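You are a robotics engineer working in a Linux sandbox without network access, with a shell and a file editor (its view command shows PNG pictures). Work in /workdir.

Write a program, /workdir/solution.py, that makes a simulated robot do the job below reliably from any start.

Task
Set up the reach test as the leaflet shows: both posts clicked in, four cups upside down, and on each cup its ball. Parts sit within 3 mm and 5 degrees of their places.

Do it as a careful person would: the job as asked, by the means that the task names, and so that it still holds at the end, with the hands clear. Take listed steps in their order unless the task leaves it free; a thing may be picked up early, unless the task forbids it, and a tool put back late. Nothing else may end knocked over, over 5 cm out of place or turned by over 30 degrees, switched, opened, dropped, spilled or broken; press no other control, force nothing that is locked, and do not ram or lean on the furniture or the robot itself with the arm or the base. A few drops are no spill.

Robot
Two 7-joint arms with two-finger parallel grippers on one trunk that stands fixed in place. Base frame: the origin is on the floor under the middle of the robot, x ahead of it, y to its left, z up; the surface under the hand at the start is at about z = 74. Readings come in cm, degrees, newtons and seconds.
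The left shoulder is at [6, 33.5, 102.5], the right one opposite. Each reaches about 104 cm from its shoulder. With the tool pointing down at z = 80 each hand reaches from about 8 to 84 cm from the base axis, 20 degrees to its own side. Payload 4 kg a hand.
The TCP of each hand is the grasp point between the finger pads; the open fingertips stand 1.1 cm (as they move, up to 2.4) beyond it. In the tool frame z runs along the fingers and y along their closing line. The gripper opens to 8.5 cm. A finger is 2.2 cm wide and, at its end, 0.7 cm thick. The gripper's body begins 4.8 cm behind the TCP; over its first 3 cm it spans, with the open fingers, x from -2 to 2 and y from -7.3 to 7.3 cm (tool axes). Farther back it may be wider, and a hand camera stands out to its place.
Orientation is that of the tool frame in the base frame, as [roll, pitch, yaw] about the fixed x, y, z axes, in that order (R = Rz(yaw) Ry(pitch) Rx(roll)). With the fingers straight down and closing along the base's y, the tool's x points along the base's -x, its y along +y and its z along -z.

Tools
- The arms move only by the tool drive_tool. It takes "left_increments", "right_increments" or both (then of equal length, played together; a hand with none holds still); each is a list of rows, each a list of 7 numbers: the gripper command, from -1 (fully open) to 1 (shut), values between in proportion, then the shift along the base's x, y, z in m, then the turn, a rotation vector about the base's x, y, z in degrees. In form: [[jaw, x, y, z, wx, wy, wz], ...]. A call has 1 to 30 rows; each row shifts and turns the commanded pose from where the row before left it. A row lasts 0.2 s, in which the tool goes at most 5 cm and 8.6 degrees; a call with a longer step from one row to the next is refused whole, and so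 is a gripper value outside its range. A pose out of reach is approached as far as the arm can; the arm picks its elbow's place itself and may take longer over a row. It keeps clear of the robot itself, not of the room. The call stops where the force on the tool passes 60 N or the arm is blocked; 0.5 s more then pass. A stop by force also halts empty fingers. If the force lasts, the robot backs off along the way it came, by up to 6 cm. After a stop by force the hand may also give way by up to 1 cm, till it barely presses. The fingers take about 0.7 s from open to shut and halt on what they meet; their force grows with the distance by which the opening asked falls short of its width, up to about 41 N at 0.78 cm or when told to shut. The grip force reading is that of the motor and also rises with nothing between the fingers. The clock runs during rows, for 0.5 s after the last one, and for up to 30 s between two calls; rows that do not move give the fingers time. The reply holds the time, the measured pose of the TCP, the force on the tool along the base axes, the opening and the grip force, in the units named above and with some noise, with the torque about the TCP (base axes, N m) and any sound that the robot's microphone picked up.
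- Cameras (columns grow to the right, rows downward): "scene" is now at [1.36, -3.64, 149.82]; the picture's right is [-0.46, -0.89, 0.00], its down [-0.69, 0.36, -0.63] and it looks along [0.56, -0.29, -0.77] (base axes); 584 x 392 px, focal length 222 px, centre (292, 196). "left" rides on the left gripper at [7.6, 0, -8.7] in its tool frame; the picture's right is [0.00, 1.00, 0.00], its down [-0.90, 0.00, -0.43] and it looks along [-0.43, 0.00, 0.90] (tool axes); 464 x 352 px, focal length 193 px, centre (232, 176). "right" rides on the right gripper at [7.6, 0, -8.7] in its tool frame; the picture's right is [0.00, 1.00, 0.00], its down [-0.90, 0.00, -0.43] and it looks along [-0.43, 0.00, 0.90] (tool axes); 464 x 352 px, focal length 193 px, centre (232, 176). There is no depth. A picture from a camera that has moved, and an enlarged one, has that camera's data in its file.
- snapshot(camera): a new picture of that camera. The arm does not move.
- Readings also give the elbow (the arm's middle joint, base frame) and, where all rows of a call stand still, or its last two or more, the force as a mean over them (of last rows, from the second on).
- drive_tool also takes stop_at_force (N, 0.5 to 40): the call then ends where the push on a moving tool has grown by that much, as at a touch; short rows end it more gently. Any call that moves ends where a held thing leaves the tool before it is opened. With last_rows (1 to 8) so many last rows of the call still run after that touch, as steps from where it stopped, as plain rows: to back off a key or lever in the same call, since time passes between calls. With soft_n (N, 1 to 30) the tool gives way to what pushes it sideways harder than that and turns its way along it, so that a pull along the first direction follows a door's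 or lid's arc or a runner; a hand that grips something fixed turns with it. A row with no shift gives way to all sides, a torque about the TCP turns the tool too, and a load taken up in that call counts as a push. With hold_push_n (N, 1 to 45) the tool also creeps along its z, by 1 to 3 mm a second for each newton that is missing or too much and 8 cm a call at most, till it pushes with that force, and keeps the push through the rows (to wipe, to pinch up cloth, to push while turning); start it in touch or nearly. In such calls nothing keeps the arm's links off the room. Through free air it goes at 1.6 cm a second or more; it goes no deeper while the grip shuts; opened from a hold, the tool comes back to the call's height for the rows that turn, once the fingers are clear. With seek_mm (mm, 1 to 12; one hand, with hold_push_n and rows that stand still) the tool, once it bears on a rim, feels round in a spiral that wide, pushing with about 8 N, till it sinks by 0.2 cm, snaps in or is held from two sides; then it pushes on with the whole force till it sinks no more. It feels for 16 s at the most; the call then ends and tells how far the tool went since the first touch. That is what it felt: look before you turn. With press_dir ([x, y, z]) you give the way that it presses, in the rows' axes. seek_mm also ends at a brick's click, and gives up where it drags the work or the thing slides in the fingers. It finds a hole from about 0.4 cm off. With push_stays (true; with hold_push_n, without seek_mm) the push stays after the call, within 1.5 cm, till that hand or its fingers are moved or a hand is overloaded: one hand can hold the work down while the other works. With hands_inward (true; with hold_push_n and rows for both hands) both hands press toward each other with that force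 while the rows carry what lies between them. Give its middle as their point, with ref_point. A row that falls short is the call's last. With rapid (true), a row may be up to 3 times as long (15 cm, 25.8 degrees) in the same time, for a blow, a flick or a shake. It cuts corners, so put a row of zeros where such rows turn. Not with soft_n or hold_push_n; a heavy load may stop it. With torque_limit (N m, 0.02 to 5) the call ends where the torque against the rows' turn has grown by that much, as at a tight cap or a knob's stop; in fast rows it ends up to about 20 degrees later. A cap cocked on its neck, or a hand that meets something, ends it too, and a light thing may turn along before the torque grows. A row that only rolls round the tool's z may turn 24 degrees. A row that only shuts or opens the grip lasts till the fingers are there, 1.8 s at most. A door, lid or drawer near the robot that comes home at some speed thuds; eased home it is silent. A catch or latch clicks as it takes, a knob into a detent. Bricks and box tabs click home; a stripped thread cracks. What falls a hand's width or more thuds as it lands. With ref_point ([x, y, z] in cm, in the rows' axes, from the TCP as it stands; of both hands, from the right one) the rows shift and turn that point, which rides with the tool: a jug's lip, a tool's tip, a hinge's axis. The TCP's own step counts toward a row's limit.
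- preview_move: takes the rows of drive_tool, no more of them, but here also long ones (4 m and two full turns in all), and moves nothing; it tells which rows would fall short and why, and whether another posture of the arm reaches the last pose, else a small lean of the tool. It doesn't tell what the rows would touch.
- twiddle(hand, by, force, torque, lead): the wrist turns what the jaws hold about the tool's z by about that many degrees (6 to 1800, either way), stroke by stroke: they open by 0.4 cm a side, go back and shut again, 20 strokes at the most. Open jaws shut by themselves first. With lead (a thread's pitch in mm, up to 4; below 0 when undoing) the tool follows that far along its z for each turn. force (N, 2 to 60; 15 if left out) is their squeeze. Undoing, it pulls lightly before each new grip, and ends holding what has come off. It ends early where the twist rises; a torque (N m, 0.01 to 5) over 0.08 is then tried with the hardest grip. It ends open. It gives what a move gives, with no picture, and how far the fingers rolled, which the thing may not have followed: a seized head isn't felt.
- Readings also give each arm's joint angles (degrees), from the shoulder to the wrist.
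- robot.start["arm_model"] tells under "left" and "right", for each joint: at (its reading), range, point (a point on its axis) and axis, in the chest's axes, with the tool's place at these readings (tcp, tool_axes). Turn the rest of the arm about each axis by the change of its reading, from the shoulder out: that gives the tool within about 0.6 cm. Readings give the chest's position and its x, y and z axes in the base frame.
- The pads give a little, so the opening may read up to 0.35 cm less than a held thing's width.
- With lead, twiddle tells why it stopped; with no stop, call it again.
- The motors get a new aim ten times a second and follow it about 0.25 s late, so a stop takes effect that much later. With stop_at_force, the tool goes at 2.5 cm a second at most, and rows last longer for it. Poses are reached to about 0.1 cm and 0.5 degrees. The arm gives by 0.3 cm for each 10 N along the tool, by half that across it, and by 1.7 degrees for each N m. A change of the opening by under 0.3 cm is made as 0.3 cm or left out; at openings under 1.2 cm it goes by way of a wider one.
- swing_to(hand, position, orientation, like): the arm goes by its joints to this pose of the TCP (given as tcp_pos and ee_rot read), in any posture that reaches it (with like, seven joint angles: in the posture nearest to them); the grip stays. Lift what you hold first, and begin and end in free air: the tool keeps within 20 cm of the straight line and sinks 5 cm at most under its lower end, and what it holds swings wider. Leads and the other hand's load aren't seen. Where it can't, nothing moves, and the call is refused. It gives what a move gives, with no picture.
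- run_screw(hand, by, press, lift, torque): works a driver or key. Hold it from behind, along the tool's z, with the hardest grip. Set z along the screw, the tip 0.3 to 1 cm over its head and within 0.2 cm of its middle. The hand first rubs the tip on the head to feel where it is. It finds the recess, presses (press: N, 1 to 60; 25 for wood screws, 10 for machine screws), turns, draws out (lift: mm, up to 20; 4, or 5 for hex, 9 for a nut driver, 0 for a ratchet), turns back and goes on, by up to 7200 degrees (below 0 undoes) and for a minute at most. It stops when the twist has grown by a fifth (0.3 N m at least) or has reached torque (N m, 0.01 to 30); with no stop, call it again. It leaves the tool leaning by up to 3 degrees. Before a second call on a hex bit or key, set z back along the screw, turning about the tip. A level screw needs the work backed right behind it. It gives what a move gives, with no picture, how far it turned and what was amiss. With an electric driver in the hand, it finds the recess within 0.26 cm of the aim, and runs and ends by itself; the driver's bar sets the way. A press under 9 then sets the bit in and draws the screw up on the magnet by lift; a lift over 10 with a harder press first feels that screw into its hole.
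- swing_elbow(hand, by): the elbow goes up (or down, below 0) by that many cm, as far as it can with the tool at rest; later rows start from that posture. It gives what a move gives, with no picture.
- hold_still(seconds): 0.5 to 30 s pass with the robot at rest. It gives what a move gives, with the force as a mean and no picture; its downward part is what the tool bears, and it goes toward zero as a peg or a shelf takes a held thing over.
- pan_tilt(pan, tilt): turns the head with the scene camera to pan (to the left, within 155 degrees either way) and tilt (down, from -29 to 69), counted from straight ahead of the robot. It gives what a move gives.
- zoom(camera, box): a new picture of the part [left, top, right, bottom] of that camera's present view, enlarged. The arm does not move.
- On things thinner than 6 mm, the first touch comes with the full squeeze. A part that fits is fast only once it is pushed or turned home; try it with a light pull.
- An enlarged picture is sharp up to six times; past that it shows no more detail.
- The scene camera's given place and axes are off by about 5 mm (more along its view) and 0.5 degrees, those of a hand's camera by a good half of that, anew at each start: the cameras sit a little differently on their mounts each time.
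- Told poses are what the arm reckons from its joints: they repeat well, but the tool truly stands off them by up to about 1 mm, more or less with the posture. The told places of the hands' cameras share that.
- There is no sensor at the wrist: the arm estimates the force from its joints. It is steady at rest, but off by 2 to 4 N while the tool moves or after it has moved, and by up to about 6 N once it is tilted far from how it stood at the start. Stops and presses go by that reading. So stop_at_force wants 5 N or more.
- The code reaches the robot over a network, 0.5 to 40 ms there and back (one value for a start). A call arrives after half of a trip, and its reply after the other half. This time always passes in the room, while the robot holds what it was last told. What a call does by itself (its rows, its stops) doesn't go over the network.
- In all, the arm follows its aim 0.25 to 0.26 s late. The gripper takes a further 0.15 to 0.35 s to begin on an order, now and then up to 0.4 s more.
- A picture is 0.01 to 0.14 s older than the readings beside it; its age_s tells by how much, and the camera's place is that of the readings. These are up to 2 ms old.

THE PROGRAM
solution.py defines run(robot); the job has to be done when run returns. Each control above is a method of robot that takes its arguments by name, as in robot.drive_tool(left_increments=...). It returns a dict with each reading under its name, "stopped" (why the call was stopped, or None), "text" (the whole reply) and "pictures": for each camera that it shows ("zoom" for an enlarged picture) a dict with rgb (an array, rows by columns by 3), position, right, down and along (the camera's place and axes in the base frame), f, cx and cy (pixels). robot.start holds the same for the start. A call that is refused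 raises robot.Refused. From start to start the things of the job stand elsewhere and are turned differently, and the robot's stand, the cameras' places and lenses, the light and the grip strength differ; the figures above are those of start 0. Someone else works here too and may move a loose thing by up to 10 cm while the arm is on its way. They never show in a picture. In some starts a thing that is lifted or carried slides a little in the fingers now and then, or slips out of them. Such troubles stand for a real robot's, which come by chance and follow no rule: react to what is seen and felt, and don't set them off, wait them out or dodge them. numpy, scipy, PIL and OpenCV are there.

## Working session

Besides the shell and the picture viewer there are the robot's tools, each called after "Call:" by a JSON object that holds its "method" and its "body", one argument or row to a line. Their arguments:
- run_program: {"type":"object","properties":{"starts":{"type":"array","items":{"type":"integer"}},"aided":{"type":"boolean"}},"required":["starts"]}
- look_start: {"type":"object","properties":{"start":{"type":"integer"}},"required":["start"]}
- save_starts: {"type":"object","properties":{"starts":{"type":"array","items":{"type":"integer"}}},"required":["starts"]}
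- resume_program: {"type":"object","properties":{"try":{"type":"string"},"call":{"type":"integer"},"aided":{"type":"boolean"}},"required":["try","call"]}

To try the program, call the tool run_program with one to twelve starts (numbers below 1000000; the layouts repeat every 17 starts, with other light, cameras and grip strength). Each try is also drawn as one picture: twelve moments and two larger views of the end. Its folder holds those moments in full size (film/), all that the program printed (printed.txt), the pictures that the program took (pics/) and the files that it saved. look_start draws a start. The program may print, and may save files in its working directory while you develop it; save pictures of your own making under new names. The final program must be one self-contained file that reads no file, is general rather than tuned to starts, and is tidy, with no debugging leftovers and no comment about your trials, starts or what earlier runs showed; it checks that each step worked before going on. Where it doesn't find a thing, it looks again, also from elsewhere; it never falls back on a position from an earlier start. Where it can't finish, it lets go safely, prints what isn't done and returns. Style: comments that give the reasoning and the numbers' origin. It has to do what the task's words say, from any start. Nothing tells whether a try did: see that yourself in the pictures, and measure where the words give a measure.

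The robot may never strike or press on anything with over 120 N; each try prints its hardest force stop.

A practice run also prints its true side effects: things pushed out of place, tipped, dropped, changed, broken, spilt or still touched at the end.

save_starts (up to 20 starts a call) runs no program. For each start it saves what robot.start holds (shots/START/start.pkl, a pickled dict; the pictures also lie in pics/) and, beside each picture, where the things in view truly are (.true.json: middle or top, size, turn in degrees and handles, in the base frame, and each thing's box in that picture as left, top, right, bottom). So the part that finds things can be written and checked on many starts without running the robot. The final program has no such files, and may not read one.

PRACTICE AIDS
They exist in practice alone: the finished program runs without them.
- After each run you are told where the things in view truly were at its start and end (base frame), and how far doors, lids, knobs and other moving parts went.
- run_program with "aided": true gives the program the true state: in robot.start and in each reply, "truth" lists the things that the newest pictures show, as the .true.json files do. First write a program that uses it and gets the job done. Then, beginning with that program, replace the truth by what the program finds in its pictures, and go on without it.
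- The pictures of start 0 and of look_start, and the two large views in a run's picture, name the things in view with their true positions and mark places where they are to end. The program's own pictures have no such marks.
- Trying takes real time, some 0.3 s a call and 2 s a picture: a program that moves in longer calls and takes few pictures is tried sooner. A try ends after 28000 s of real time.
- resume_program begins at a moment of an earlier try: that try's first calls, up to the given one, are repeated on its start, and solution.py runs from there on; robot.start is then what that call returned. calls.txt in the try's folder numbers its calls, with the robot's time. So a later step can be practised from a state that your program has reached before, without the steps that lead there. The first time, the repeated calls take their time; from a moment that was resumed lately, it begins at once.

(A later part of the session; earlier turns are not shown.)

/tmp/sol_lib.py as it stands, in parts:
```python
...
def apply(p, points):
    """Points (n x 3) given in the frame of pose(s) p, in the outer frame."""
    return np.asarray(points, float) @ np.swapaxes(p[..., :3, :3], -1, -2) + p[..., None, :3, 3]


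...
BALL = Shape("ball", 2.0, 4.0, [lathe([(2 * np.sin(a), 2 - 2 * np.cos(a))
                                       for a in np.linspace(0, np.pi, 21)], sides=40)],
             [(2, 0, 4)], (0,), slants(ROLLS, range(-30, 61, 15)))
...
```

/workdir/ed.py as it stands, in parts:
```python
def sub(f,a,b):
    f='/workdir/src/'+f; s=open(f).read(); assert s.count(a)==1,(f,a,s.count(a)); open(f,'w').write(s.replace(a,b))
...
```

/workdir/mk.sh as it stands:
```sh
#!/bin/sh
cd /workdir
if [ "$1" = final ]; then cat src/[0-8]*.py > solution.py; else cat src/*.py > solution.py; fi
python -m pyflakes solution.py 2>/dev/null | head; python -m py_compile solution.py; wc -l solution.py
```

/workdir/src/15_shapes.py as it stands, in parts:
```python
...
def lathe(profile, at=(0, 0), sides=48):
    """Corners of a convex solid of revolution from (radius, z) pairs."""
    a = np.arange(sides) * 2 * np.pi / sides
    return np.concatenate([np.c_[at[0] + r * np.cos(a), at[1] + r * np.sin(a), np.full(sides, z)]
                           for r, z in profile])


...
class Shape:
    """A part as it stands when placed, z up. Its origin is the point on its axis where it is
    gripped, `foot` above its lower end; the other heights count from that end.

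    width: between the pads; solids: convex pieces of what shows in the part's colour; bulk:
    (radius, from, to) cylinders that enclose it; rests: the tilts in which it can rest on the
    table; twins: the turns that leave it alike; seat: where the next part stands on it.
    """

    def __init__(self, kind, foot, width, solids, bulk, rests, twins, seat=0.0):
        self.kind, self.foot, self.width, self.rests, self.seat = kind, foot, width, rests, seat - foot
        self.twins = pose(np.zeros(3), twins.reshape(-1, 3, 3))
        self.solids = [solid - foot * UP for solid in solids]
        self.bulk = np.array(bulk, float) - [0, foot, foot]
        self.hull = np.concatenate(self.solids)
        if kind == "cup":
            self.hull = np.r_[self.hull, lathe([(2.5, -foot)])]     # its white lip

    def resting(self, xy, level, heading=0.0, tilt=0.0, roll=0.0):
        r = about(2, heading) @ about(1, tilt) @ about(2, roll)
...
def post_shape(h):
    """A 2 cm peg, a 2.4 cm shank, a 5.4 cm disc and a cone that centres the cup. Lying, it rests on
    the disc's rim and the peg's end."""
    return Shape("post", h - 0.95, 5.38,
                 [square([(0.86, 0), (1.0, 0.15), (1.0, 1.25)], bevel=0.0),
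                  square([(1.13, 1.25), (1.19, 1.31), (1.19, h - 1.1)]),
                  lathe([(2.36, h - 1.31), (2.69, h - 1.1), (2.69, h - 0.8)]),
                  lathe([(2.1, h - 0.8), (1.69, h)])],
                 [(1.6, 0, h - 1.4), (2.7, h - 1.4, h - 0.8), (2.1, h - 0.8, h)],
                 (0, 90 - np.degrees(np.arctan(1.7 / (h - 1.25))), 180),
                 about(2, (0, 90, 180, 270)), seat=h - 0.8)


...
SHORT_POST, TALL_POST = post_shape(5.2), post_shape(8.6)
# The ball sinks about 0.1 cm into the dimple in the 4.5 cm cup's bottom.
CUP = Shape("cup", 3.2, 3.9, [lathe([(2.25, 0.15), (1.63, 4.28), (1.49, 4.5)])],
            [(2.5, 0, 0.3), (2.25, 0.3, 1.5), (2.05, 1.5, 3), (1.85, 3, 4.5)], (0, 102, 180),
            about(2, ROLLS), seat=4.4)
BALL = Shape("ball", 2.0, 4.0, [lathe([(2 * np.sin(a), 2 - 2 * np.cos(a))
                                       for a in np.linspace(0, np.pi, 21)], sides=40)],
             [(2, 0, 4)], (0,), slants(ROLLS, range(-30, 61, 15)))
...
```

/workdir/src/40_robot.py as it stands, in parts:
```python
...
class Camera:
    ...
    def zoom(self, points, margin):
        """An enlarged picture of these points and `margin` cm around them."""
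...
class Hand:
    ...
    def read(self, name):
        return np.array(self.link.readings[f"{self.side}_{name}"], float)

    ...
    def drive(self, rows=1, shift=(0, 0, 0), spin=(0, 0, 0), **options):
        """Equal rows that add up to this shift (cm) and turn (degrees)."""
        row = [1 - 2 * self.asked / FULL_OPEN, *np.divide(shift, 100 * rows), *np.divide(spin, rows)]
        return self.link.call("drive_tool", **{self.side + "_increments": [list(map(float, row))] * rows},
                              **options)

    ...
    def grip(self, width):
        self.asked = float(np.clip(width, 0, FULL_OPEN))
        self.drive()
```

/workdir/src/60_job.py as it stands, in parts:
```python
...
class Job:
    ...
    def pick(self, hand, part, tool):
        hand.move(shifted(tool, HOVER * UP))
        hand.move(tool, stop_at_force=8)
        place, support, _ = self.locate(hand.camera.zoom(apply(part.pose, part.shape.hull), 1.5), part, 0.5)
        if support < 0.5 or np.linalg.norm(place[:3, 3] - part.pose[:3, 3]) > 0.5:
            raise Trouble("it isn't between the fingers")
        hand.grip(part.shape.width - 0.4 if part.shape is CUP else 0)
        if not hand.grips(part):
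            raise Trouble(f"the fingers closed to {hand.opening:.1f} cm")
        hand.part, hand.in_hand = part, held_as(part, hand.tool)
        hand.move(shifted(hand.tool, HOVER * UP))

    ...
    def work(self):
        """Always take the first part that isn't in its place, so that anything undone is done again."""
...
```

```bash
cd /workdir; cat src/40_robot.py src/50_plan.py src/90_debug.py; cat resume.txt; cat sh.py ed.py lib.py
```

```text
# ---------------------------------------------------------------- the robot

class Trouble(Exception):
    """A step didn't work; the message tells what was seen or felt."""


class Refusal(Trouble):
    """The robot refused a call; nothing has moved."""


class Link:
    """The robot's controls, and its newest readings."""

    def __init__(self, robot):
        self.robot, self.readings = robot, dict(robot.start)
        self.clicks = 0

    def call(self, control, **arguments):
        try:
            reply = getattr(self.robot, control)(**arguments)
        except self.robot.Refused as refusal:
            raise Refusal(f"{control} was refused: {refusal}") from refusal
        self.readings.update(reply)
        self.clicks += bool(re.search(r"heard:.*(snap|click)", reply.get("text", "")))
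        return reply


class Camera:
    """A camera with its colour gains and, once calibrated, the error of its mount."""

    def __init__(self, link, name, carrier=lambda: np.eye(4)):
        self.link, self.name, self.carrier = link, name, carrier
        picture = link.readings["pictures"][name]
        self.gain, self.mount = table_gain(picture, TABLE_LEVEL), np.eye(4)
        self._remember(picture)

    def _remember(self, picture):
        self.whole = View(picture)
        self.offset = np.linalg.inv(self.carrier()) @ self.whole.told

    def snapshot(self):
        picture = self.link.call("snapshot", camera=self.name)["pictures"][self.name]
        self._remember(picture)
        return View(picture, self.gain, self.mount)

    def zoom(self, points, margin):
        """An enlarged picture of these points and `margin` cm around them."""
        local = apply(np.linalg.inv(self.carrier() @ self.offset @ self.mount), points)
        size, border = self.whole.size, margin * self.whole.f / max(np.median(local[:, 2]), 1)
        uv = self.whole.pixels(local)
        low, high = np.clip([uv.min(0) - border, uv.max(0) + border], 0, size)
        box = size * np.clip(((high - low) / size).max(), 1 / 6, 1)
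        corner = np.clip((low + high - box) / 2, 0, size - box)
        reply = self.link.call("zoom", camera=self.name, box=np.r_[corner, corner + box].tolist())
        return View(reply["pictures"]["zoom"], self.gain, self.mount)


class Hand:
    def __init__(self, link, side):
        self.link, self.side = link, side
        self.outward = 1 if side == "left" else -1
        self.arm = Arm(link.readings["arm_model"][side], np.array(link.readings["chest position"]))
        self.camera = Camera(link, side, lambda: self.tool)
        self.asked = FULL_OPEN
        self.part = None        # what it holds
        self.in_hand = None     # that part's pose in the tool frame

    def read(self, name):
        return np.array(self.link.readings[f"{self.side}_{name}"], float)

    @property
    def tool(self):
        return pose(self.read("tcp_pos"), Rotation.from_euler("xyz", self.read("ee_rot"), True).as_matrix())

    @property
    def joints(self):
        return self.read("joint angles")

    @property
    def opening(self):
        return float(self.read("grip_width"))

    def grips(self, part):
        return self.opening > self.asked + 0.08 and abs(self.opening - part.shape.width) < 0.6

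    def bulk(self):
        """Spheres (tool frame) that cover the hand and what it holds."""
        spheres = hand_spheres(self.opening)
        if self.part is None:
            return spheres
        load = self.part.shape.spheres()
        return np.r_[spheres, np.c_[apply(self.in_hand, load[:, :3]), load[:, 3]]]

    def drive(self, rows=1, shift=(0, 0, 0), spin=(0, 0, 0), **options):
        """Equal rows that add up to this shift (cm) and turn (degrees)."""
        row = [1 - 2 * self.asked / FULL_OPEN, *np.divide(shift, 100 * rows), *np.divide(spin, rows)]
        return self.link.call("drive_tool", **{self.side + "_increments": [list(map(float, row))] * rows},
                              **options)

    def line(self, target, step=2.0, **options):
        """Move straight to a pose, `step` cm a row; returns why it stopped short, if it did."""
        tool = self.tool
        shift, spin = target[:3, 3] - tool[:3, 3], turn_between(tool[:3, :3], target[:3, :3])
        rows = int(np.clip(np.ceil(max(np.linalg.norm(shift) / step, np.linalg.norm(spin) / 5)), 1, 30))
        return self.drive(rows, shift, spin, **options)["stopped"]

    def move(self, target, step=2.0, **options):
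        """A straight move that is meant to touch nothing. After a push the commanded pose lags
        behind the measured one, so the rest of the way may need a second go."""
        for _ in range(3):
            stopped = self.line(target, step, **options)
            short = np.linalg.norm(self.tool[:3, 3] - target[:3, 3])
            if stopped or short < 0.12:
                break
        if stopped or short > 0.4:
            raise Trouble(f"the {self.side} hand ended {short:.1f} cm short ({stopped or 'not stopped'})")

    def height(self, over):
        return self.tool[2, 3] - over[2, 3]

    def swing(self, target, joints):
        stopped = self.link.call(
            "swing_to", hand=self.side, position=target[:3, 3].tolist(), like=joints.tolist(),
            orientation=Rotation.from_matrix(target[:3, :3]).as_euler("xyz", True).tolist())["stopped"]
        if stopped:
            raise Trouble(f"the {self.side} arm's swing was stopped: {stopped}")

    def grip(self, width):
        self.asked = float(np.clip(width, 0, FULL_OPEN))
        self.drive()


# ---------------------------------------------------------------- planning

HOVER = 6.0                             # the hand looks from this far above its work, then goes straight down
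PLAY = 1.6                              # the fingers open this much wider than the part
SWIVELS = np.arange(-60, 61, 15)
LEANS = np.arange(-150, 151, 15)


def grasps(shape):
    """Tool poses (ROLLS x LEANS) in a part's frame. All close across its axis, 1 cm behind the
    fingertips; a positive lean lowers the camera's side, so that it sees under the part."""
    return pose(np.zeros(3), slants(ROLLS, LEANS) @ POINT_DOWN) @ pose((1.0 - fingertip(shape.width)) * UP)


def lean_of(tools):
    return np.degrees(np.arctan2(-tools[..., 2, 0], -tools[..., 2, 2]))


class Planner:
    """Chooses postures and ways that keep an arm clear of the room, the parts and the other arm."""

    def __init__(self, hands, parts):
        self.hands, self.parts, self.room = hands, parts, None

    def distance(self, points, without):
        """From points (n x 3) to the room and to all parts but those named; right up to about 8 cm."""
        distance = self.room.distance(points)
        for part in self.parts:
            if part.pose is not None and part not in without:
                near = np.abs(points - part.pose[:3, 3]).max(1) < 16
                distance[near] = np.minimum(distance[near], part.shape.distance(part.pose, points[near]))
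        return distance

    def gaps(self, hand, centres, radii, without=None):
        """Least gap between an arm's spheres (... x n x 3) and all but the table top."""
        other = self.hands[self.hands[0] is hand]
        robot = np.r_[np.column_stack(arm_spheres(other.arm, other.joints)),
                      np.c_[apply(other.tool, [[0, 0, -3], [2, 0, -12], [0, 0, -21]]), [8, 9.5, 5]],
                      [[0, 0, z, 14] for z in range(80, 151, 10)]]                  # trunk and head
        points = centres.reshape(-1, 3)
        distance = np.minimum(self.distance(points, (without, hand.part)),
                              (cdist(points, robot[:, :3]) - robot[:, 3]).min(1))
        return (distance.reshape(centres.shape[:-1]) - radii).min(-1)

    def rate(self, hand, tools, width, without=None, rise=HOVER):
        """The cost (inf where it can't be done) and the best elbow swivel for coming down by `rise`
        to each tool pose, and working the fingers there round something this wide."""
        q = hand.arm.inverse(np.stack([tools, shifted(tools, rise * UP)])[:, :, None], SWIVELS)
        slack = hand.arm.slack(q).min(0)
        lean = lean_of(tools)
        # Coming straight down needs a level closing line; a joint near its end throws the elbow about.
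        usable = ((slack > 10) & (np.abs(q[1] - q[0]).max(-1) < 30)
                  & ((np.abs(tools[:, 2, 1]) < 0.2) & (lean > -50) & (lean < 70))[:, None])
        cost = np.full(usable.shape, np.inf)
        some = usable.any(1)
        if some.any():
            bulk = np.unique(np.r_[hand_spheres(width), hand_spheres(width + PLAY)], axis=0)
            centres = apply(tools[some], bulk[:, :3])
            hand_gap = np.min([self.gaps(hand, centres + up * UP, bulk[:, 3], without)
                               for up in np.linspace(0, rise, 4)], 0)
            hand_gap[(centres[..., 2] - bulk[:, 3]).min(1) < self.room.level + 0.25] = 0
            arm_gap = self.gaps(hand, *arm_spheres(hand.arm, np.nan_to_num(q[:, some]))).min(0)
            with np.errstate(divide="ignore"):
                cost[some] = ((2 / np.maximum(hand_gap - 0.1, 0) + ((lean[some] - 30) / 35) ** 2)[:, None]
                              + 4 / np.maximum(arm_gap - 0.7, 0) + 8 / np.maximum(slack[some] - 10, 0)
                              + (SWIVELS / 60) ** 2)
        cost[~usable] = np.inf
        return cost.min(1), SWIVELS[cost.argmin(1)]

    def best_placing(self, hand, part, in_hand, goals):
        """(cost, goal, swivel) for the easiest of the goal poses, with the part held like this."""
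        tools = goals @ np.linalg.inv(in_hand)
        cost, swivel = self.rate(hand, tools, part.shape.width, part)
        cost += angle(goals[:, :3, 2], UP) / 20 * (part.shape is not BALL)   # upright, if it can be
        k = cost.argmin()
        return cost[k], goals[k], swivel[k]

    def best_picking(self, part, goals, seated):
        """(cost, hand, tool pose, swivel) for the easiest grasp that gets the part to one of the goals."""
        best = (np.inf, None, None, None)
        tools = part.pose @ grasps(part.shape)
        for hand in self.hands:
            cost, swivel = (a.reshape(tools.shape[:2]) for a in
                            self.rate(hand, tools.reshape(-1, 4, 4), part.shape.width, part))
            if seated and part.shape.kind == "post":
                cost[:, LEANS < 25] = np.inf        # the disc would hide the peg from the camera
            for k in sorted(zip(cost.argmin(0), range(len(LEANS))), key=cost.__getitem__):
                if cost[k] < best[0]:
                    total = cost[k] + self.best_placing(hand, part, held_as(part, tools[k]), goals)[0]
                    best = min(best, (total, hand, tools[k], swivel[k]), key=lambda option: option[0])
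        return best

    def free_places(self, part):
        """Poses on bare table where the part is easy to take again: upright, or its top toward the robot."""
        shape, level = part.shape, self.room.level
        spots = np.array([[x, y, level + 1] for x in range(32, 60, 2) for y in range(-32, 31, 2)])
        space = np.where(self.room.open_table(spots), self.distance(spots, [part]), 0)
        cost = np.maximum(8 - space, 0) + np.linalg.norm(spots[:, :2] - [44, -5], axis=1) / 10
        poses = []
        for _ in range(4):
            spot = spots[cost.argmin()]
            cost[np.linalg.norm(spots - spot, axis=1) < 9] = np.inf
            if shape is not TALL_POST:      # on its 2 cm peg that would tip too easily
                poses += list(shape.resting(spot, level) @ shape.twins)
            for tilt, heading, roll in product(shape.rests[1:2], range(120, 241, 30), (0, 90, 180, 270)):
                lying = shape.resting(spot, level, heading, tilt, roll)
                poses.append(shifted(lying, (shape.foot - 3) * lying[:3, 2] * [1, 1, 0]))
        poses, spheres = np.array(poses), shape.spheres()
        gap = self.distance(apply(poses, spheres[:, :3]).reshape(-1, 3), [part]).reshape(len(poses), -1)
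        poses = poses[(gap - spheres[:, 3]).min(1) > 2]
        if not len(poses):
            raise Trouble("no free place on the table")
        return poses

    def way(self, hand, target, swivel):
        """Joint postures to pass on the way to the target, the last being the target's own."""
        arm, bulk = hand.arm, hand.bulk()
        start, end = hand.joints, arm.inverse(target, swivel)
        if arm.slack(end) < 0:
            raise Trouble("out of reach")

        def gaps_at(q):
            centres = apply(arm.forward(q)[2], bulk[:, :3])
            # The arm model is good to 1 cm, and the links' spheres are 1 cm larger than the links.
            return np.min([self.gaps(hand, centres, bulk[:, 3]),
                           (centres[..., 2] - bulk[:, 3]).min(-1) - self.room.level,
                           self.gaps(hand, *arm_spheres(arm, q)) + 1], 0)

        def raised(tool, turned, heights):
            return [[q] for q in (arm.inverse(shifted(tool, h * UP), turned) for h in heights) if arm.slack(q) > 0]

        outs = [[]] + raised(hand.tool, arm.swivel(start), (5, 12))
        ins = [[]] + raised(target, swivel, (5, 12))
        middle = (([start] + outs[-1])[-1] + ([end] + ins[-1])[-1]) / 2
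        detours = [q for q in middle + np.random.default_rng(0).normal(0, 16, (60, 7)) if arm.slack(q) > 0]
        routes = [a + b for a in outs for b in ins] + [outs[-1] + [q] + ins[-1] for q in detours]
        needed = min(1.5, gaps_at(np.array([start, end])).min() - 0.3)
        best = (np.inf, None)
        for route in routes:
            stops = [start, *route, end]
            q = np.concatenate([np.linspace(a, b, int(np.abs(b - a).max() / 2) + 2)
                                for a, b in zip(stops, stops[1:])])
            gaps = gaps_at(q)
            crowding = np.sum(np.maximum(3.5 - gaps, 0) ** 2)
            if gaps.min() > needed:
                best = min(best, (crowding + len(q) / 10, stops), key=lambda option: option[0])
                if crowding < 3:
                    break
        if best[1] is None:
            raise Trouble("no clear way")
        return [q for a, b in zip(best[1], best[1][1:]) for q in legs(arm, a, b)]

    def go(self, hand, target, swivel):
        stops = self.way(hand, target, swivel)
        while stops:
            try:
                hand.swing(hand.arm.forward(stops[0])[2] if stops[1:] else target, stops[0])
                stops.pop(0)
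            except Refusal:
                if np.abs(stops[0] - hand.joints).max() < 15:
                    raise
                stops.insert(0, (hand.joints + stops[0]) / 2)


def legs(arm, start, end):
    """Halve a swing till each piece is well within swing_to's bounds (20 cm aside, 5 cm down) and
    leaves no doubt about which way round the tool turns."""
    track = arm.forward(np.linspace(start, end, 21))[2][:, :3, 3]
    aside = np.linalg.norm(track - np.linspace(track[0], track[-1], 21), axis=1).max()
    if aside < 12 and track[:, 2].min() > track[[0, -1], 2].min() - 3 and np.abs(end - start).max() < 100:
        return [end]
    return legs(arm, start, (start + end) / 2) + legs(arm, (start + end) / 2, end)


def held_as(part, tool):
    """The part's pose in the tool frame. A ball has no axis, so it is given the tool's."""
    in_hand = np.linalg.inv(tool) @ part.pose
    return pose(in_hand[:3, 3], POINT_DOWN) if part.shape is BALL else in_hand


# ======== dev only
import time as _t, traceback as _tb, pickle as _pk
np.set_printoptions(precision=2, suppress=True, linewidth=200)
_N = [0]; _J = [None]; _calls = [0]
def _log(*a): print(f"[{_calls[0]} {_J[0].link.readings['time_s']:.0f}s]" if _J[0] else '', *a, flush=True)
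_call = Link.call
def _lcall(self, control, **a):
    _calls[0] += 1
    r = _call(self, control, **a)
    extra = [l for l in r.get('text', '').split('\n') if any(k in l.lower() for k in ('heard', 'touch'))]
    if r.get('stopped') or extra or 'hold_push_n' in a or a.get('stop_at_force', 0) == 6:
        side = a.get('hand') or ('left' if 'left_increments' in a else 'right')
        _log('   ', control, side, 'z', r[side + '_tcp_pos'][2], 'F', r[side + '_force'], 'stopped:', str(r.get('stopped'))[:110], [e[:70] for e in extra])
    return r
Link.call = _lcall
SAVE = True
_vi = View.__init__
def _vinit(self, picture, gain=1.0, mount=np.eye(4)):
    _vi(self, picture, gain, mount); self.gain = gain; self.name = picture
View.__init__ = _vinit
_base = [0]
_fit = fit
def fit(views, solids, colour, in_camera, spread, reach, start=0.0):
    import sys
    x, s, v = _fit(views, solids, colour, in_camera, spread, reach, start)
    f = sys._getframe(1); names = []
    while f: names.append(f.f_code.co_name); f = f.f_back
    who = next((n for n in names if n in ('measure_held', 'seat_offset', 'calibrate', 'approach', 'pick', 'check_placed', 'find_part', 'find_plate', 'search')), '?')
    if who not in ('find_part', 'find_plate') and (who != 'search' or s < .7):
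        _N[0] += 1
        _log(f'  fit#{_N[0]} {who} {colour} x={x} sup={s:.2f} vis={v:.2f}')
        ims = []
        for view in views:
            im = np.uint8(np.clip(view.rgb * 255, 0, 255)); im[view.hidden > 0] //= np.array([1, 2, 1], np.uint8)
            pl = in_camera(x, view); p, n = view.outline(solids, pl); uv = view.pixels(apply(pl, p))
            off, seen = view.edges(colour, uv, n, 5, view.f / pl[2, 3])
            for (u, w), o in zip(uv, off): cv2.circle(im, (int(u * 16), int(w * 16)), 16, (0, 255, 0) if abs(o) < max(1.2, .09 * view.f / pl[2, 3]) else (255, 0, 0), -1, cv2.LINE_AA, 4)
            ims.append(im)
        if len(views) == 1 and SAVE:
            _pk.dump(dict(pic={**view.name, 'rgb': cv2.imencode('.png', view.name['rgb'], [cv2.IMWRITE_PNG_COMPRESSION, 3])[1]}, gain=view.gain, pose=view.pose, hidden=np.packbits(view.hidden > 0), place=pl, first=in_camera(0 * x, view), colour=colour, solids=solids, who=who), open(f'f{_N[0]:03d}.pkl', 'wb'))
        if len(ims) == 8: ims = [np.vstack([np.hstack(ims[:4]), np.hstack(ims[4:])])]
        cv2.imwrite(f'f{_N[0]:03d}_{who}.jpg', ims[0][..., ::-1])
    return x, s, v
def _wrap(cls, name, show):
    old = getattr(cls, name)
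    def new(self, *a, **k):
        t = _t.process_time(); r = old(self, *a, **k); m = show(self, a, r)
        if m: _log(name, m, f'({_t.process_time() - t:.1f})')
        return r
    setattr(cls, name, new)
def _tl(T): return f'{T[:3, 3]} roll {np.degrees(np.arctan2(-T[0, 1], T[1, 1])):.0f} lean {lean_of(T):.0f}'
_wrap(Planner, 'best_picking', lambda s, a, r: f'{a[0].name} at {a[0].pose[:3, 3]} tilt {angle(a[0].pose[:3, 2], UP):.0f} seated={a[2]} cost {r[0]:.1f} ' + (f'{r[1].side} {_tl(r[2])} sw {r[3]}' if r[1] else ''))
_wrap(Planner, 'way', lambda s, a, r: f'{a[0].side} {_tl(a[1])} sw {a[2]} legs {len(r)}')
_wrap(Hand, 'grip', lambda s, a, r: f'{a[0]:.2f} -> {s.opening} F {s.read("grip_force")}' if s.asked < s.opening - .05 or a[0] < 4.5 else '')
_wrap(Job, 'calibrate', lambda s, a, r: f'plate {s.plate[:3, 3]}')
def _keep(s, a, r):
    _pk.dump(dict(plate=s.plate, level=s.level, mounts=[c.mount for c in (s.head, s.hands[0].camera, s.hands[1].camera)], parts=[(p.pose, p.placed) for p in s.parts], start=_S[0], asked=[h.asked for h in s.hands]), open(f'state{_calls[0]}.pkl', 'wb'))
    m = [p.name for p in s.parts if p.pose is None]
    return 'missing ' + str(m) if m else ''
_wrap(Job, 'survey', _keep)
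_S = [None]
def run(robot):
    import os, types
    try:
        if set(robot.start.get('pictures', {})) >= {'left', 'right'}:
            _S[0] = robot.start
            _J[0] = job = Job(robot)
            job.run()
        else:
            f = open('/workdir/resume.txt').read().strip(); d = _pk.load(open('/workdir/runs/' + f, 'rb')); _S[0] = d['start']
            _base[0] = _calls[0] = int(f.split('state')[1][:-4])
            _J[0] = job = Job(types.SimpleNamespace(start=d['start']))
            job.link.robot = robot; job.link.readings.update(robot.start)
            job.plate, job.level = d['plate'], d['level']
            for c, m in zip((job.head, job.hands[0].camera, job.hands[1].camera), d['mounts']): c.mount = m
            for p, (a, b) in zip(job.parts, d['parts']): p.pose, p.placed = a, b
            for h, a in zip(job.hands, d['asked']): h.asked = a
            job.work()
    except Exception: print(''.join(_tb.format_exc().splitlines(True)[-7:]))
    _log('placed', sum(p.placed for p in job.parts))
    print(' ' * 1500)
016_start0/state131.pkl
import sys,glob
from dev import *
# usage: sh.py run ncols scale patterns...
run=glob.glob('runs/'+sys.argv[1])[0]; n=int(sys.argv[2]); sc=float(sys.argv[3])
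fs=[f for p in sys.argv[4:] for f in sorted(glob.glob(f'{run}/{p}')) if not f.endswith('json')]
sheet([cv2.resize(np.array(Image.open(f).convert('RGB')),None,fx=sc,fy=sc,interpolation=cv2.INTER_AREA) for f in fs],n,labels=[os.path.basename(f)[:-4] for f in fs])
def sub(f,a,b):
    f='/workdir/src/'+f; s=open(f).read(); assert s.count(a)==1,(f,a,s.count(a)); open(f,'w').write(s.replace(a,b))
def block(f,a,b,new):
    """replace from a up to (not incl.) b"""
    f='/workdir/src/'+f; s=open(f).read(); i=s.index(a); j=s.index(b,i+1) if b else len(s); open(f,'w').write(s[:i]+new+s[j:])
import glob
src=''.join(open(f).read() for f in sorted(glob.glob('/workdir/src/[0-8]*.py')))
open('/tmp/sol_lib.py','w').write(src)
exec(compile(src,'/tmp/sol_lib.py','exec'))
```

```bash
cd /workdir; grep -v '^\s*$' runs/017_start0/printed.txt | grep -n -i -E "blue ball|placed|blue x=" | head -30; ls runs/017_start0 | head -100 | tr '\n' ' '; head -5 runs/017_start0/calls.txt
```

```text
1:[134 242s]   fit#1 check_placed yellow x=[-0.08 -0.02  0.    0.06  0.02 -1.46] sup=1.00 vis=1.00
2:[134 242s]   fit#2 check_placed blue x=[ 0.02  0.01 -0.01  0.06  0.33 -1.24] sup=1.00 vis=0.61
10:[148 270s]   fit#6 seat_offset blue x=[ 0.01 -0.03 -0.04] sup=1.00 vis=0.55
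18:[166 302s]   fit#9 check_placed yellow x=[-0.08 -0.02  0.    0.08  0.03 -1.77] sup=1.00 vis=1.00
19:[166 302s]   fit#10 check_placed blue x=[ 0.02  0.01 -0.01  0.04  0.28 -1.14] sup=1.00 vis=0.61
27:[180 330s]   fit#14 seat_offset blue x=[-0.   -0.01 -0.03] sup=1.00 vis=0.49
31:[185 333s]   fit#17 seat_offset blue x=[-0.02 -0.04 -0.08] sup=1.00 vis=0.44
35:[193 341s]   fit#19 check_placed black x=[-0.08  0.11 -0.01 -0.13 -0.01 -6.56] sup=0.90 vis=1.00
36:[193 341s]   fit#20 check_placed yellow x=[-0.07 -0.02  0.    0.15 -0.01 -0.  ] sup=1.00 vis=1.00
44:[206 363s]   fit#24 seat_offset blue x=[ 0.07  0.13 -0.09] sup=1.00 vis=0.73
48:[215 378s]   fit#26 check_placed red x=[ 0.03 -0.06  0.01 -0.1   0.04  0.33] sup=0.95 vis=1.00
49:[215 378s]   fit#27 check_placed black x=[-0.07  0.11 -0.01 -0.   -0.01 -0.91] sup=0.87 vis=1.00
50:[215 378s]   fit#28 check_placed yellow x=[-0.06 -0.02 -0.    0.07 -0.07 -0.69] sup=0.98 vis=1.00
58:[230 413s]   fit#32 seat_offset blue x=[-0.03  0.04 -0.05] sup=1.00 vis=0.71
62:[239 422s]   fit#34 check_placed purple x=[-0.11  0.06  0.   -0.04  0.03 -4.62] sup=0.87 vis=1.00
63:[239 422s]   fit#35 check_placed red x=[ 0.03 -0.06  0.01 -0.04  0.08  0.88] sup=0.98 vis=1.00
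64:[239 422s]   fit#36 check_placed black x=[-0.08  0.11 -0.   -0.04  0.05 -1.95] sup=0.87 vis=1.00
65:[239 422s]   fit#37 check_placed yellow x=[-0.06 -0.03  0.    0.08 -0.06 -0.75] sup=1.00 vis=1.00
66:[239 422s] best_picking blue ball at [ 69.58 -24.33  76.02] tilt 0 seated=True cost 5.6 right [ 69.59 -24.66  77.26] roll 92 lean 15 sw 15 (0.5)
68:[243 436s]   fit#38 approach blue x=[ 0.05 -0.11 -0.09  0.03 -0.09 -1.25] sup=1.00 vis=1.00
69:[246 439s]   fit#39 pick blue x=[ 0.01  0.05  0.01 -0.02 -0.02 -1.45] sup=0.99 vis=1.00
72:blue ball: the fingers closed to 3.0 cm.
74:[253 457s]   fit#40 check_placed purple x=[-0.11  0.06  0.   -0.02  0.02 -5.29] sup=0.85 vis=1.00
75:[253 457s]   fit#41 check_placed red x=[ 0.03 -0.06  0.01 -0.08  0.08  5.6 ] sup=0.97 vis=1.00
76:[253 457s]   fit#42 check_placed black x=[-0.07  0.11 -0.01 -0.01 -0.05  4.28] sup=0.87 vis=1.00
77:[253 457s]   fit#43 check_placed yellow x=[-0.06 -0.03 -0.    0.04 -0.12  1.68] sup=0.97 vis=1.00
78:[253 457s] best_picking blue ball at [ 69.62 -24.43  75.93] tilt 0 seated=True cost 5.6 right [ 69.63 -24.76  77.17] roll 91 lean 15 sw 15 (0.4)
81:[257 470s]   fit#44 approach blue x=[ 0.03 -0.12 -0.   -0.14 -0.88 -0.45] sup=0.62 vis=1.00
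82:[262 475s]   fit#45 pick blue x=[ 0.02 -0.12  0.01 -0.04 -0.32 -5.81] sup=0.51 vis=1.00
84:blue ball: the fingers closed to 2.9 cm.
calls.txt f001.pkl f001_check_placed.jpg f002.pkl f002_check_placed.jpg f003.pkl f003_approach.jpg f004.pkl f004_pick.jpg f005.pkl f005_measure_held.jpg f006.pkl f006_seat_offset.jpg f007.pkl f007_measure_held.jpg f008.pkl f008_measure_held.jpg f009.pkl f009_check_placed.jpg f010.pkl f010_check_placed.jpg f011.pkl f011_approach.jpg f012.pkl f012_pick.jpg f013.pkl f013_measure_held.jpg f014.pkl f014_seat_offset.jpg f015.pkl f015_measure_held.jpg f016.pkl f016_measure_held.jpg f017.pkl f017_seat_offset.jpg f018.pkl f018_measure_held.jpg f019.pkl f019_check_placed.jpg f020.pkl f020_check_placed.jpg f021.pkl f021_approach.jpg f022.pkl f022_pick.jpg f023.pkl f023_measure_held.jpg f024.pkl f024_seat_offset.jpg f025.pkl f025_measure_held.jpg f026.pkl f026_check_placed.jpg f027.pkl f027_check_placed.jpg f028.pkl f028_check_placed.jpg f029.pkl f029_approach.jpg f030.pkl f030_pick.jpg f031.pkl f031_measure_held.jpg f032.pkl f032_seat_offset.jpg f033.pkl f033_measure_held.jpg f034.pkl f034_check_placed.jpg f035.pkl f035_check_placed.jpg f036.pkl f036_check_placed.jpg f037.pkl f037_check_placed.jpg f038.pkl f038_approach.jpg f039.pkl f039_pick.jpg f040.pkl f040_check_placed.jpg f041.pkl f041_check_placed.jpg f042.pkl f042_check_placed.jpg f043.pkl f043_check_placed.jpg f044.pkl f044_approach.jpg f045.pkl f045_pick.jpg f046.pkl f046_check_placed.jpg f047.pkl f047_check_placed.jpg f048.pkl f048_check_placed.jpg f049.pkl f049_check_placed.jpg f050.pkl 1 1.2 s pan_tilt
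2 1.2 s snapshot
3 4.4 s swing_to
4 7.4 s swing_to
5 7.4 s snapshot
```

```bash
cd /workdir; grep -v '^\s*$' runs/017_start0/printed.txt | sed -n '1,90p' | grep -E "grip|drive_tool|ball" | cut -c1-220; ls runs/017_start0/state*; sed -n '236,252p' runs/017_start0/calls.txt; python sh.py '017*' 3 0.9 'f038*.jpg' 'f039*.jpg' 'f044*.jpg' 'f045*.jpg' 'f034*.jpg' 'f033*.jpg'
```

```text
[142 260s] grip 3.50 -> 3.82 F 10.8 (0.0)
[150 272s]     drive_tool right z 87.5 F [1.2, 0.5, 3.4] stopped: None []
[158 286s]     drive_tool right z 78.54 F [-1.1, 1.0, 2.2] stopped: None []
[174 320s] grip 3.50 -> 3.82 F 10.5 (0.0)
[182 332s]     drive_tool right z 87.51 F [0.5, -0.4, 2.8] stopped: None []
[187 336s]     drive_tool right z 87.53 F [2.8, 0.9, 4.2] stopped: None []
[201 358s] grip 3.50 -> 3.82 F 10.7 (0.0)
[208 365s]     drive_tool left z 79.63 F [-0.1, -1.0, -2.3] stopped: None []
[223 397s] grip 3.50 -> 3.82 F 13.4 (0.0)
[232 415s]     drive_tool left z 79.61 F [2.7, -2.2, -0.9] stopped: None []
[239 422s] best_picking blue ball at [ 69.58 -24.33  76.02] tilt 0 seated=True cost 5.6 right [ 69.59 -24.66  77.26] roll 92 lean 15 sw 15 (0.5)
[247 441s]     drive_tool right z 77.21 F [-1.3, -0.2, 2.8] stopped: None ['heard: crack']
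[247 441s] grip 0.00 -> 2.95 F 37.2 (0.0)
blue ball: the fingers closed to 3.0 cm.
[253 457s] best_picking blue ball at [ 69.62 -24.43  75.93] tilt 0 seated=True cost 5.6 right [ 69.63 -24.76  77.17] roll 91 lean 15 sw 15 (0.4)
[254 459s] grip 5.60 -> 5.65 F 0.0 (0.0)
[263 477s] grip 0.00 -> 2.92 F 35.2 (0.0)
blue ball: the fingers closed to 2.9 cm.
[269 493s] best_picking blue ball at [ 69.65 -24.56  75.93] tilt 1 seated=True cost 5.7 right [ 69.63 -24.89  77.17] roll 90 lean 15 sw 15 (0.6)
runs/017_start0/state134.pkl
runs/017_start0/state166.pkl
runs/017_start0/state193.pkl
runs/017_start0/state215.pkl
runs/017_start0/state239.pkl
runs/017_start0/state253.pkl
runs/017_start0/state269.pkl
runs/017_start0/state288.pkl
runs/017_start0/state305.pkl
runs/017_start0/state330.pkl
runs/017_start0/state347.pkl
runs/017_start0/state360.pkl
236 418.5 s swing_to
237 422.2 s swing_to
238 422.2 s zoom
239 422.8 s zoom
240 424.2 s drive_tool
241 429.9 s swing_to
242 435.5 s swing_to
243 435.5 s zoom
244 436.2 s drive_tool
245 439.1 s drive_tool
246 439.1 s zoom
247 441.4 s drive_tool
248 442.5 s drive_tool
249 445.4 s drive_tool
250 451.0 s swing_to
251 456.6 s swing_to
252 456.6 s zoom
```

View /workdir/v/a.png

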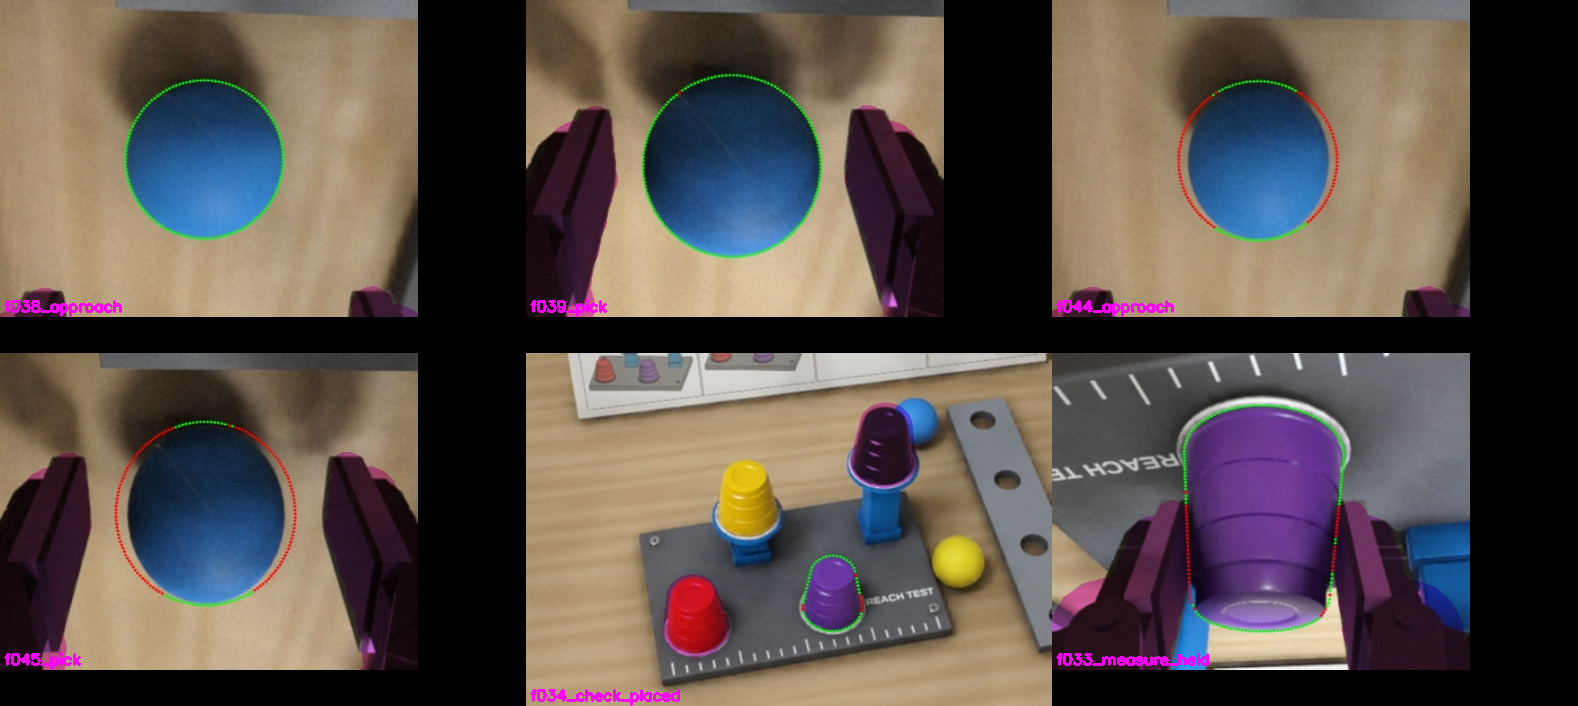

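```bash
cd /workdir; python - <<'E'
from ed import *
sub('15_shapes.py','''    width: between the pads; solids: convex pieces of what shows in the part's colour; bulk:
    (radius, from, to) cylinders that enclose it; rests: the tilts in which it can rest on the
    table; twins: the turns that leave it alike; seat: where the next part stands on it.
    """

    def __init__(self, kind, foot, width, solids, bulk, rests, twins, seat=0.0):
        self.kind, self.foot, self.width, self.rests, self.seat = kind, foot, width, rests, seat - foot
''','''    width: between the pads; squeeze: how much less than that the fingers are asked for; solids:
    convex pieces of what shows in the part's colour; bulk: (radius, from, to) cylinders that
    enclose it; rests: the tilts in which it can rest on the table; twins: the turns that leave it
    alike; seat: where the next part stands on it.
    """

    def __init__(self, kind, foot, width, squeeze, solids, bulk, rests, twins, seat=0.0):
        self.kind, self.foot, self.rests, self.seat = kind, foot, rests, seat - foot
        self.width, self.squeeze = width, squeeze
''')
sub('15_shapes.py','Shape("post", h - 0.95, 5.38,','Shape("post", h - 0.95, 5.38, 5.38,')
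sub('15_shapes.py','''# The ball sinks about 0.1 cm into the dimple in the 4.5 cm cup's bottom.
CUP = Shape("cup", 3.2, 3.9, [''','''# Cups and balls are thin shells that a full grip crushes; these squeezes give about 10 N.
# The ball sinks about 0.1 cm into the dimple in the 4.5 cm cup's bottom.
CUP = Shape("cup", 3.2, 3.9, 0.4, [''')
sub('15_shapes.py','''BALL = Shape("ball", 2.0, 4.0, [lathe([(2 * np.sin(a), 2 - 2 * np.cos(a))
                                       for a in np.linspace(0, np.pi, 21)], sides=40)],''','''BALL = Shape("ball", 2.0, 4.0, 0.3,
             [lathe([(2 * np.sin(a), 2 - 2 * np.cos(a)) for a in np.linspace(0, np.pi, 21)], sides=40)],''')
sub('60_job.py','hand.grip(part.shape.width - 0.4 if part.shape is CUP else 0)','hand.grip(part.shape.width - part.shape.squeeze)')
E
echo 017_start0/state239.pkl > resume.txt; ./mk.sh
```

```text
1461 solution.py
```

Call:
{"method": "resume_program", "body": {
  "try": "017_start0",
  "call": 239
}}

```text
start 0: the program ran to its end; ended at 702 s after 123 calls; force stops 0; side effects: none; picture: runs/018_start0/film.png
truly, at the start (base frame, cm): target cup middle [47.7, 6.0, 76.2], turned 93.0 degrees; target ball middle [38.7, -18.4, 76.0], turned -66.0 degrees; target cup middle [68.5, 3.7, 76.2], turned 121.0 degrees; target ball middle [69.6, -24.4, 76.0], turned 69.0 degrees; target cup middle [60.4, 5.0, 76.2], turned 103.0 degrees; target ball middle [54.4, -23.8, 76.0], turned -176.0 degrees; target cup middle [36.0, 1.9, 76.2], turned 92.0 degrees; target ball middle [64.5, -40.6, 76.0], turned 0.0 degrees; short post middle [37.4, -7.3, 76.6], turned 106.0 degrees; tall post middle [67.0, -14.5, 75.9], turned 140.0 degrees; ball holder middle [59.0, -30.5, 74.5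], turned -90.0 degrees; gripper finger middle [49.1, 29.0, 75.8], turned -90.0 degrees; gripper finger middle [53.9, 29.0, 75.8], turned -90.0 degrees; finger stand middle [51.5, 29.5, 74.7], turned -90.0 degrees; joint pin middle [48.9, 38.5, 74.8], turned -90.0 degrees; gripper palm middle [68.5, 27.7, 76.3], turned -90.0 degrees
truly, at the end (base frame, cm): target cup middle [52.9, -3.2, 77.4], turned 77.0 degrees; target ball middle [38.7, -18.4, 76.0], turned -66.0 degrees; target cup middle [59.4, -8.4, 81.8], turned 48.0 degrees; target ball middle [59.2, -8.3, 86.0], turned -83.0 degrees; target cup middle [52.7, -13.5, 77.4], turned -179.0 degrees; target ball middle [54.4, -23.8, 76.0], turned -176.0 degrees; target cup middle [59.3, -18.7, 85.2], turned -117.0 degrees; target ball middle [64.5, -40.6, 76.0], turned 0.0 degrees; short post middle [59.4, -8.4, 77.8], turned -90.0 degrees; tall post middle [59.4, -18.8, 79.5], turned 90.0 degrees; ball holder middle [59.0, -30.5, 74.5], turned -90.0 degrees; reach test leaflet middle [86.2, -17.7, 87.3], turned -92.0 degrees; gripper finger middle [53.9, 29.0, 75.8], turned -90.0 degrees; gripper finger middle [49.1, 29.0, 75.8], turned -90.0 degrees; joint pin middle [48.9, 38.5, 74.8], turned -90.0 degrees; finger stand middle [51.5, 29.5, 74.7], turned -90.0 degrees
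ced yellow x=[-0.06 -0.02 -0.    0.03 -0.08 -0.86] sup=0.97 vis=1.00
[341 663s] best_picking blue ball at [ 69.76 -24.36  75.95] tilt 0 seated=True cost 5.6 right [ 69.77 -24.69  77.19] roll 92 lean 15 sw 15 (0.5)
[342 666s] way right [ 69.77 -24.69  83.19] roll 92 lean 15 sw 15 legs 2 (0.0)
[345 677s]   fit#47 approach blue x=[ 0.01  0.03 -0.    0.05 -0.03  0.42] sup=1.00 vis=1.00
[349 681s]   fit#48 pick blue x=[ 0.02  0.02 -0.02  0.04  0.02  1.26] sup=1.00 vis=1.00
[350 682s] grip 3.70 -> 3.82 F 1.8 (0.0)
[351 683s] way right [59.24 -8.21 93.32] roll -60 lean 15 sw 0 legs 4 (0.1)
[357 697s]   fit#49 measure_held blue x=[-0.31 -0.08  0.25 -0.49  1.18 -0.07] sup=1.00 vis=0.68
[357 697s]   fit#50 seat_offset yellow x=[-0.04 -0.07 -0.02] sup=0.95 vis=1.00
[359 699s]     drive_tool right z 87.38 F [-0.1, -0.2, 1.7] stopped: None []
[360 699s]   fit#51 measure_held blue x=[ 0.06 -0.02 -0.07 -0.37  0.27  0.34] sup=1.00 vis=0.69
[361 701s] grip 5.60 -> 5.65 F 0.0 (0.0)
[362 702s] placed 7
```

```bash
cd /workdir; grep -v '^\s*$' runs/018_start0/printed.txt | grep -v check_placed | cut -c1-180 | head -50
```

```text
[242 423s] best_picking blue ball at [ 69.58 -24.33  76.02] tilt 0 seated=True cost 5.6 right [ 69.59 -24.66  77.26] roll 92 lean 15 sw 15 (0.5)
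[243 425s] way right [ 69.59 -24.66  83.26] roll 92 lean 15 sw 15 legs 2 (0.0)
[246 436s]   fit#5 approach blue x=[ 0.07 -0.08 -0.1  -0.02 -0.02 -0.56] sup=1.00 vis=1.00
[249 440s]   fit#6 pick blue x=[ 0.   -0.01 -0.   -0.03 -0.04  1.64] sup=1.00 vis=1.00
[250 442s]     drive_tool right z 77.19 F [-1.1, 0.2, 3.2] stopped: stopped in row 1 (right hand): the held thing left the tool; the commanded pose is now the measured one []
[250 442s] grip 3.70 -> 3.74 F 0.8 (0.0)
blue ball: the fingers closed to 3.7 cm.
[252 446s] way right [ 52.   -34.   114.03] roll -60 lean -0 sw 0 legs 2 (0.0)
[256 457s] best_picking blue ball at [ 69.64 -24.41  75.93] tilt 0 seated=True cost 5.7 right [ 69.65 -24.74  77.17] roll 92 lean 15 sw 15 (0.5)
[257 460s] grip 5.60 -> 5.65 F 0.0 (0.0)
[257 460s] way right [ 69.65 -24.74  83.17] roll 92 lean 15 sw 15 legs 2 (0.0)
[260 471s]   fit#11 approach blue x=[ 0.04  0.02  0.02  0.01 -0.09 -0.1 ] sup=1.00 vis=1.00
[264 475s]   fit#12 pick blue x=[ 0.01  0.01 -0.01  0.04  0.02 -0.82] sup=1.00 vis=1.00
[265 477s] grip 3.70 -> 3.46 F 24.8 (0.0)
blue ball: the fingers closed to 3.5 cm.
[267 481s] way right [ 52.   -34.   114.03] roll -60 lean -0 sw 0 legs 2 (0.0)
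[271 492s] best_picking blue ball at [ 69.68 -24.39  75.94] tilt 0 seated=True cost 5.6 right [ 69.69 -24.72  77.18] roll 92 lean 15 sw 15 (0.4)
[272 494s] way right [ 69.69 -24.72  83.18] roll 92 lean 15 sw 15 legs 2 (0.0)
[275 505s]   fit#17 approach blue x=[-0.04 -0.   -0.01  0.02  0.    0.23] sup=1.00 vis=1.00
[278 509s]   fit#18 pick blue x=[ 0.03  0.02  0.   -0.06 -0.04 -0.59] sup=1.00 vis=1.00
[279 510s] grip 3.70 -> 3.74 F 1.8 (0.0)
blue ball: the fingers closed to 3.7 cm.
[281 514s] way right [ 52.   -34.   114.03] roll -60 lean -0 sw 0 legs 2 (0.0)
[285 526s] best_picking blue ball at [ 69.65 -24.39  75.93] tilt 0 seated=True cost 5.6 right [ 69.65 -24.72  77.17] roll 92 lean 15 sw 15 (0.5)
[286 528s] way right [ 69.65 -24.72  83.17] roll 92 lean 15 sw 15 legs 2 (0.0)
[289 540s]   fit#23 approach blue x=[0.02 0.01 0.01 0.1  0.   0.12] sup=1.00 vis=1.00
[292 543s]   fit#24 pick blue x=[ 0.03  0.01 -0.02 -0.02 -0.02 -0.6 ] sup=1.00 vis=1.00
[293 545s]     drive_tool right z 77.14 F [-1.0, 0.3, 0.1] stopped: stopped in row 1 (right hand): the held thing left the tool; the commanded pose is now the measured one []
[293 545s] grip 3.70 -> 4.64 F 1.0 (0.0)
blue ball: the fingers closed to 4.6 cm.
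[295 549s] way right [ 52.   -34.   114.03] roll -60 lean -0 sw 0 legs 2 (0.0)
[299 561s] best_picking blue ball at [ 69.67 -24.37  75.95] tilt 0 seated=True cost 5.6 right [ 69.68 -24.71  77.19] roll 92 lean 15 sw 15 (0.5)
[300 563s] way right [ 69.68 -24.71  83.19] roll 92 lean 15 sw 15 legs 2 (0.0)
[303 574s]   fit#29 approach blue x=[ 0.02  0.01 -0.02  0.07 -0.02  0.26] sup=1.00 vis=1.00
[306 578s]   fit#30 pick blue x=[ 0.01  0.02 -0.02 -0.02 -0.02  0.25] sup=1.00 vis=1.00
[307 579s] grip 3.70 -> 3.74 F 2.1 (0.0)
blue ball: the fingers closed to 3.7 cm.
[309 583s] way right [ 52.   -34.   114.03] roll -60 lean -0 sw 0 legs 2 (0.0)
[313 594s] best_picking blue ball at [ 69.69 -24.37  75.93] tilt 0 seated=True cost 5.6 right [ 69.7  -24.7   77.17] roll 92 lean 15 sw 15 (0.5)
[314 597s] grip 5.60 -> 5.65 F 0.0 (0.0)
[314 597s] way right [ 69.7  -24.7   83.17] roll 92 lean 15 sw 15 legs 2 (0.0)
[317 608s]   fit#35 approach blue x=[ 0.03 -0.04 -0.    0.04  0.07 -0.15] sup=1.00 vis=1.00
[320 612s]   fit#36 pick blue x=[ 0.01  0.07 -0.01 -0.03 -0.   -0.03] sup=1.00 vis=1.00
[321 614s] grip 3.70 -> 3.71 F 5.5 (0.0)
blue ball: the fingers closed to 3.7 cm.
[323 617s] way right [ 52.   -34.   114.03] roll -60 lean -0 sw 0 legs 2 (0.0)
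[327 629s] best_picking blue ball at [ 69.72 -24.4   75.93] tilt 0 seated=True cost 5.7 right [ 69.73 -24.74  77.17] roll 92 lean 15 sw 15 (0.5)
[328 631s] grip 5.60 -> 5.65 F 0.0 (0.0)
[328 631s] way right [ 69.73 -24.74  83.17] roll 92 lean 15 sw 15 legs 2 (0.0)
[331 642s]   fit#41 approach blue x=[ 0.04  0.05  0.02 -0.   -0.03 -0.24] sup=1.00 vis=1.00
```

```bash
cd /workdir; python - <<'E'
from ed import *
sub('90_debug.py',"f = open('/workdir/resume.txt').read().strip();","f, _, code = open('/workdir/resume.txt').read().partition('\\n');")
sub('90_debug.py',"            job.work()\n","            exec(code.strip() or 'job.work()', {**globals(), 'job': job})\n")
E
cat > resume.txt <<'E'
017_start0/state239.pkl
h=job.hands[1]; h.asked=5.6
def show(t): print(t, h.link.readings['time_s'], h.opening, h.read('grip_force'), h.link.readings['stopped'], h.read('force'))
for w in (4.5,4.15,3.8,3.45,5.6,4.3,3.95,3.6,5.6,3.6):
    h.asked=w; h.drive(1); show(w)
    for i in range(3): h.drive(1); show('   ')
    if w in (3.8,3.45,3.6):
        v=h.camera.zoom(apply(job.parts[6].pose,BALL.hull),1.5); cv2.imwrite(f'g{_calls[0]}.jpg',v.rgb[...,::-1]*255)
E
sed -n '246,252p' runs/018_start0/calls.txt; ./mk.sh
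```

```text
246 436.2 s zoom
247 437.0 s drive_tool
248 439.9 s drive_tool
249 439.9 s zoom
250 442.1 s drive_tool
251 443.2 s drive_tool
252 446.1 s drive_tool
1461 solution.py
```

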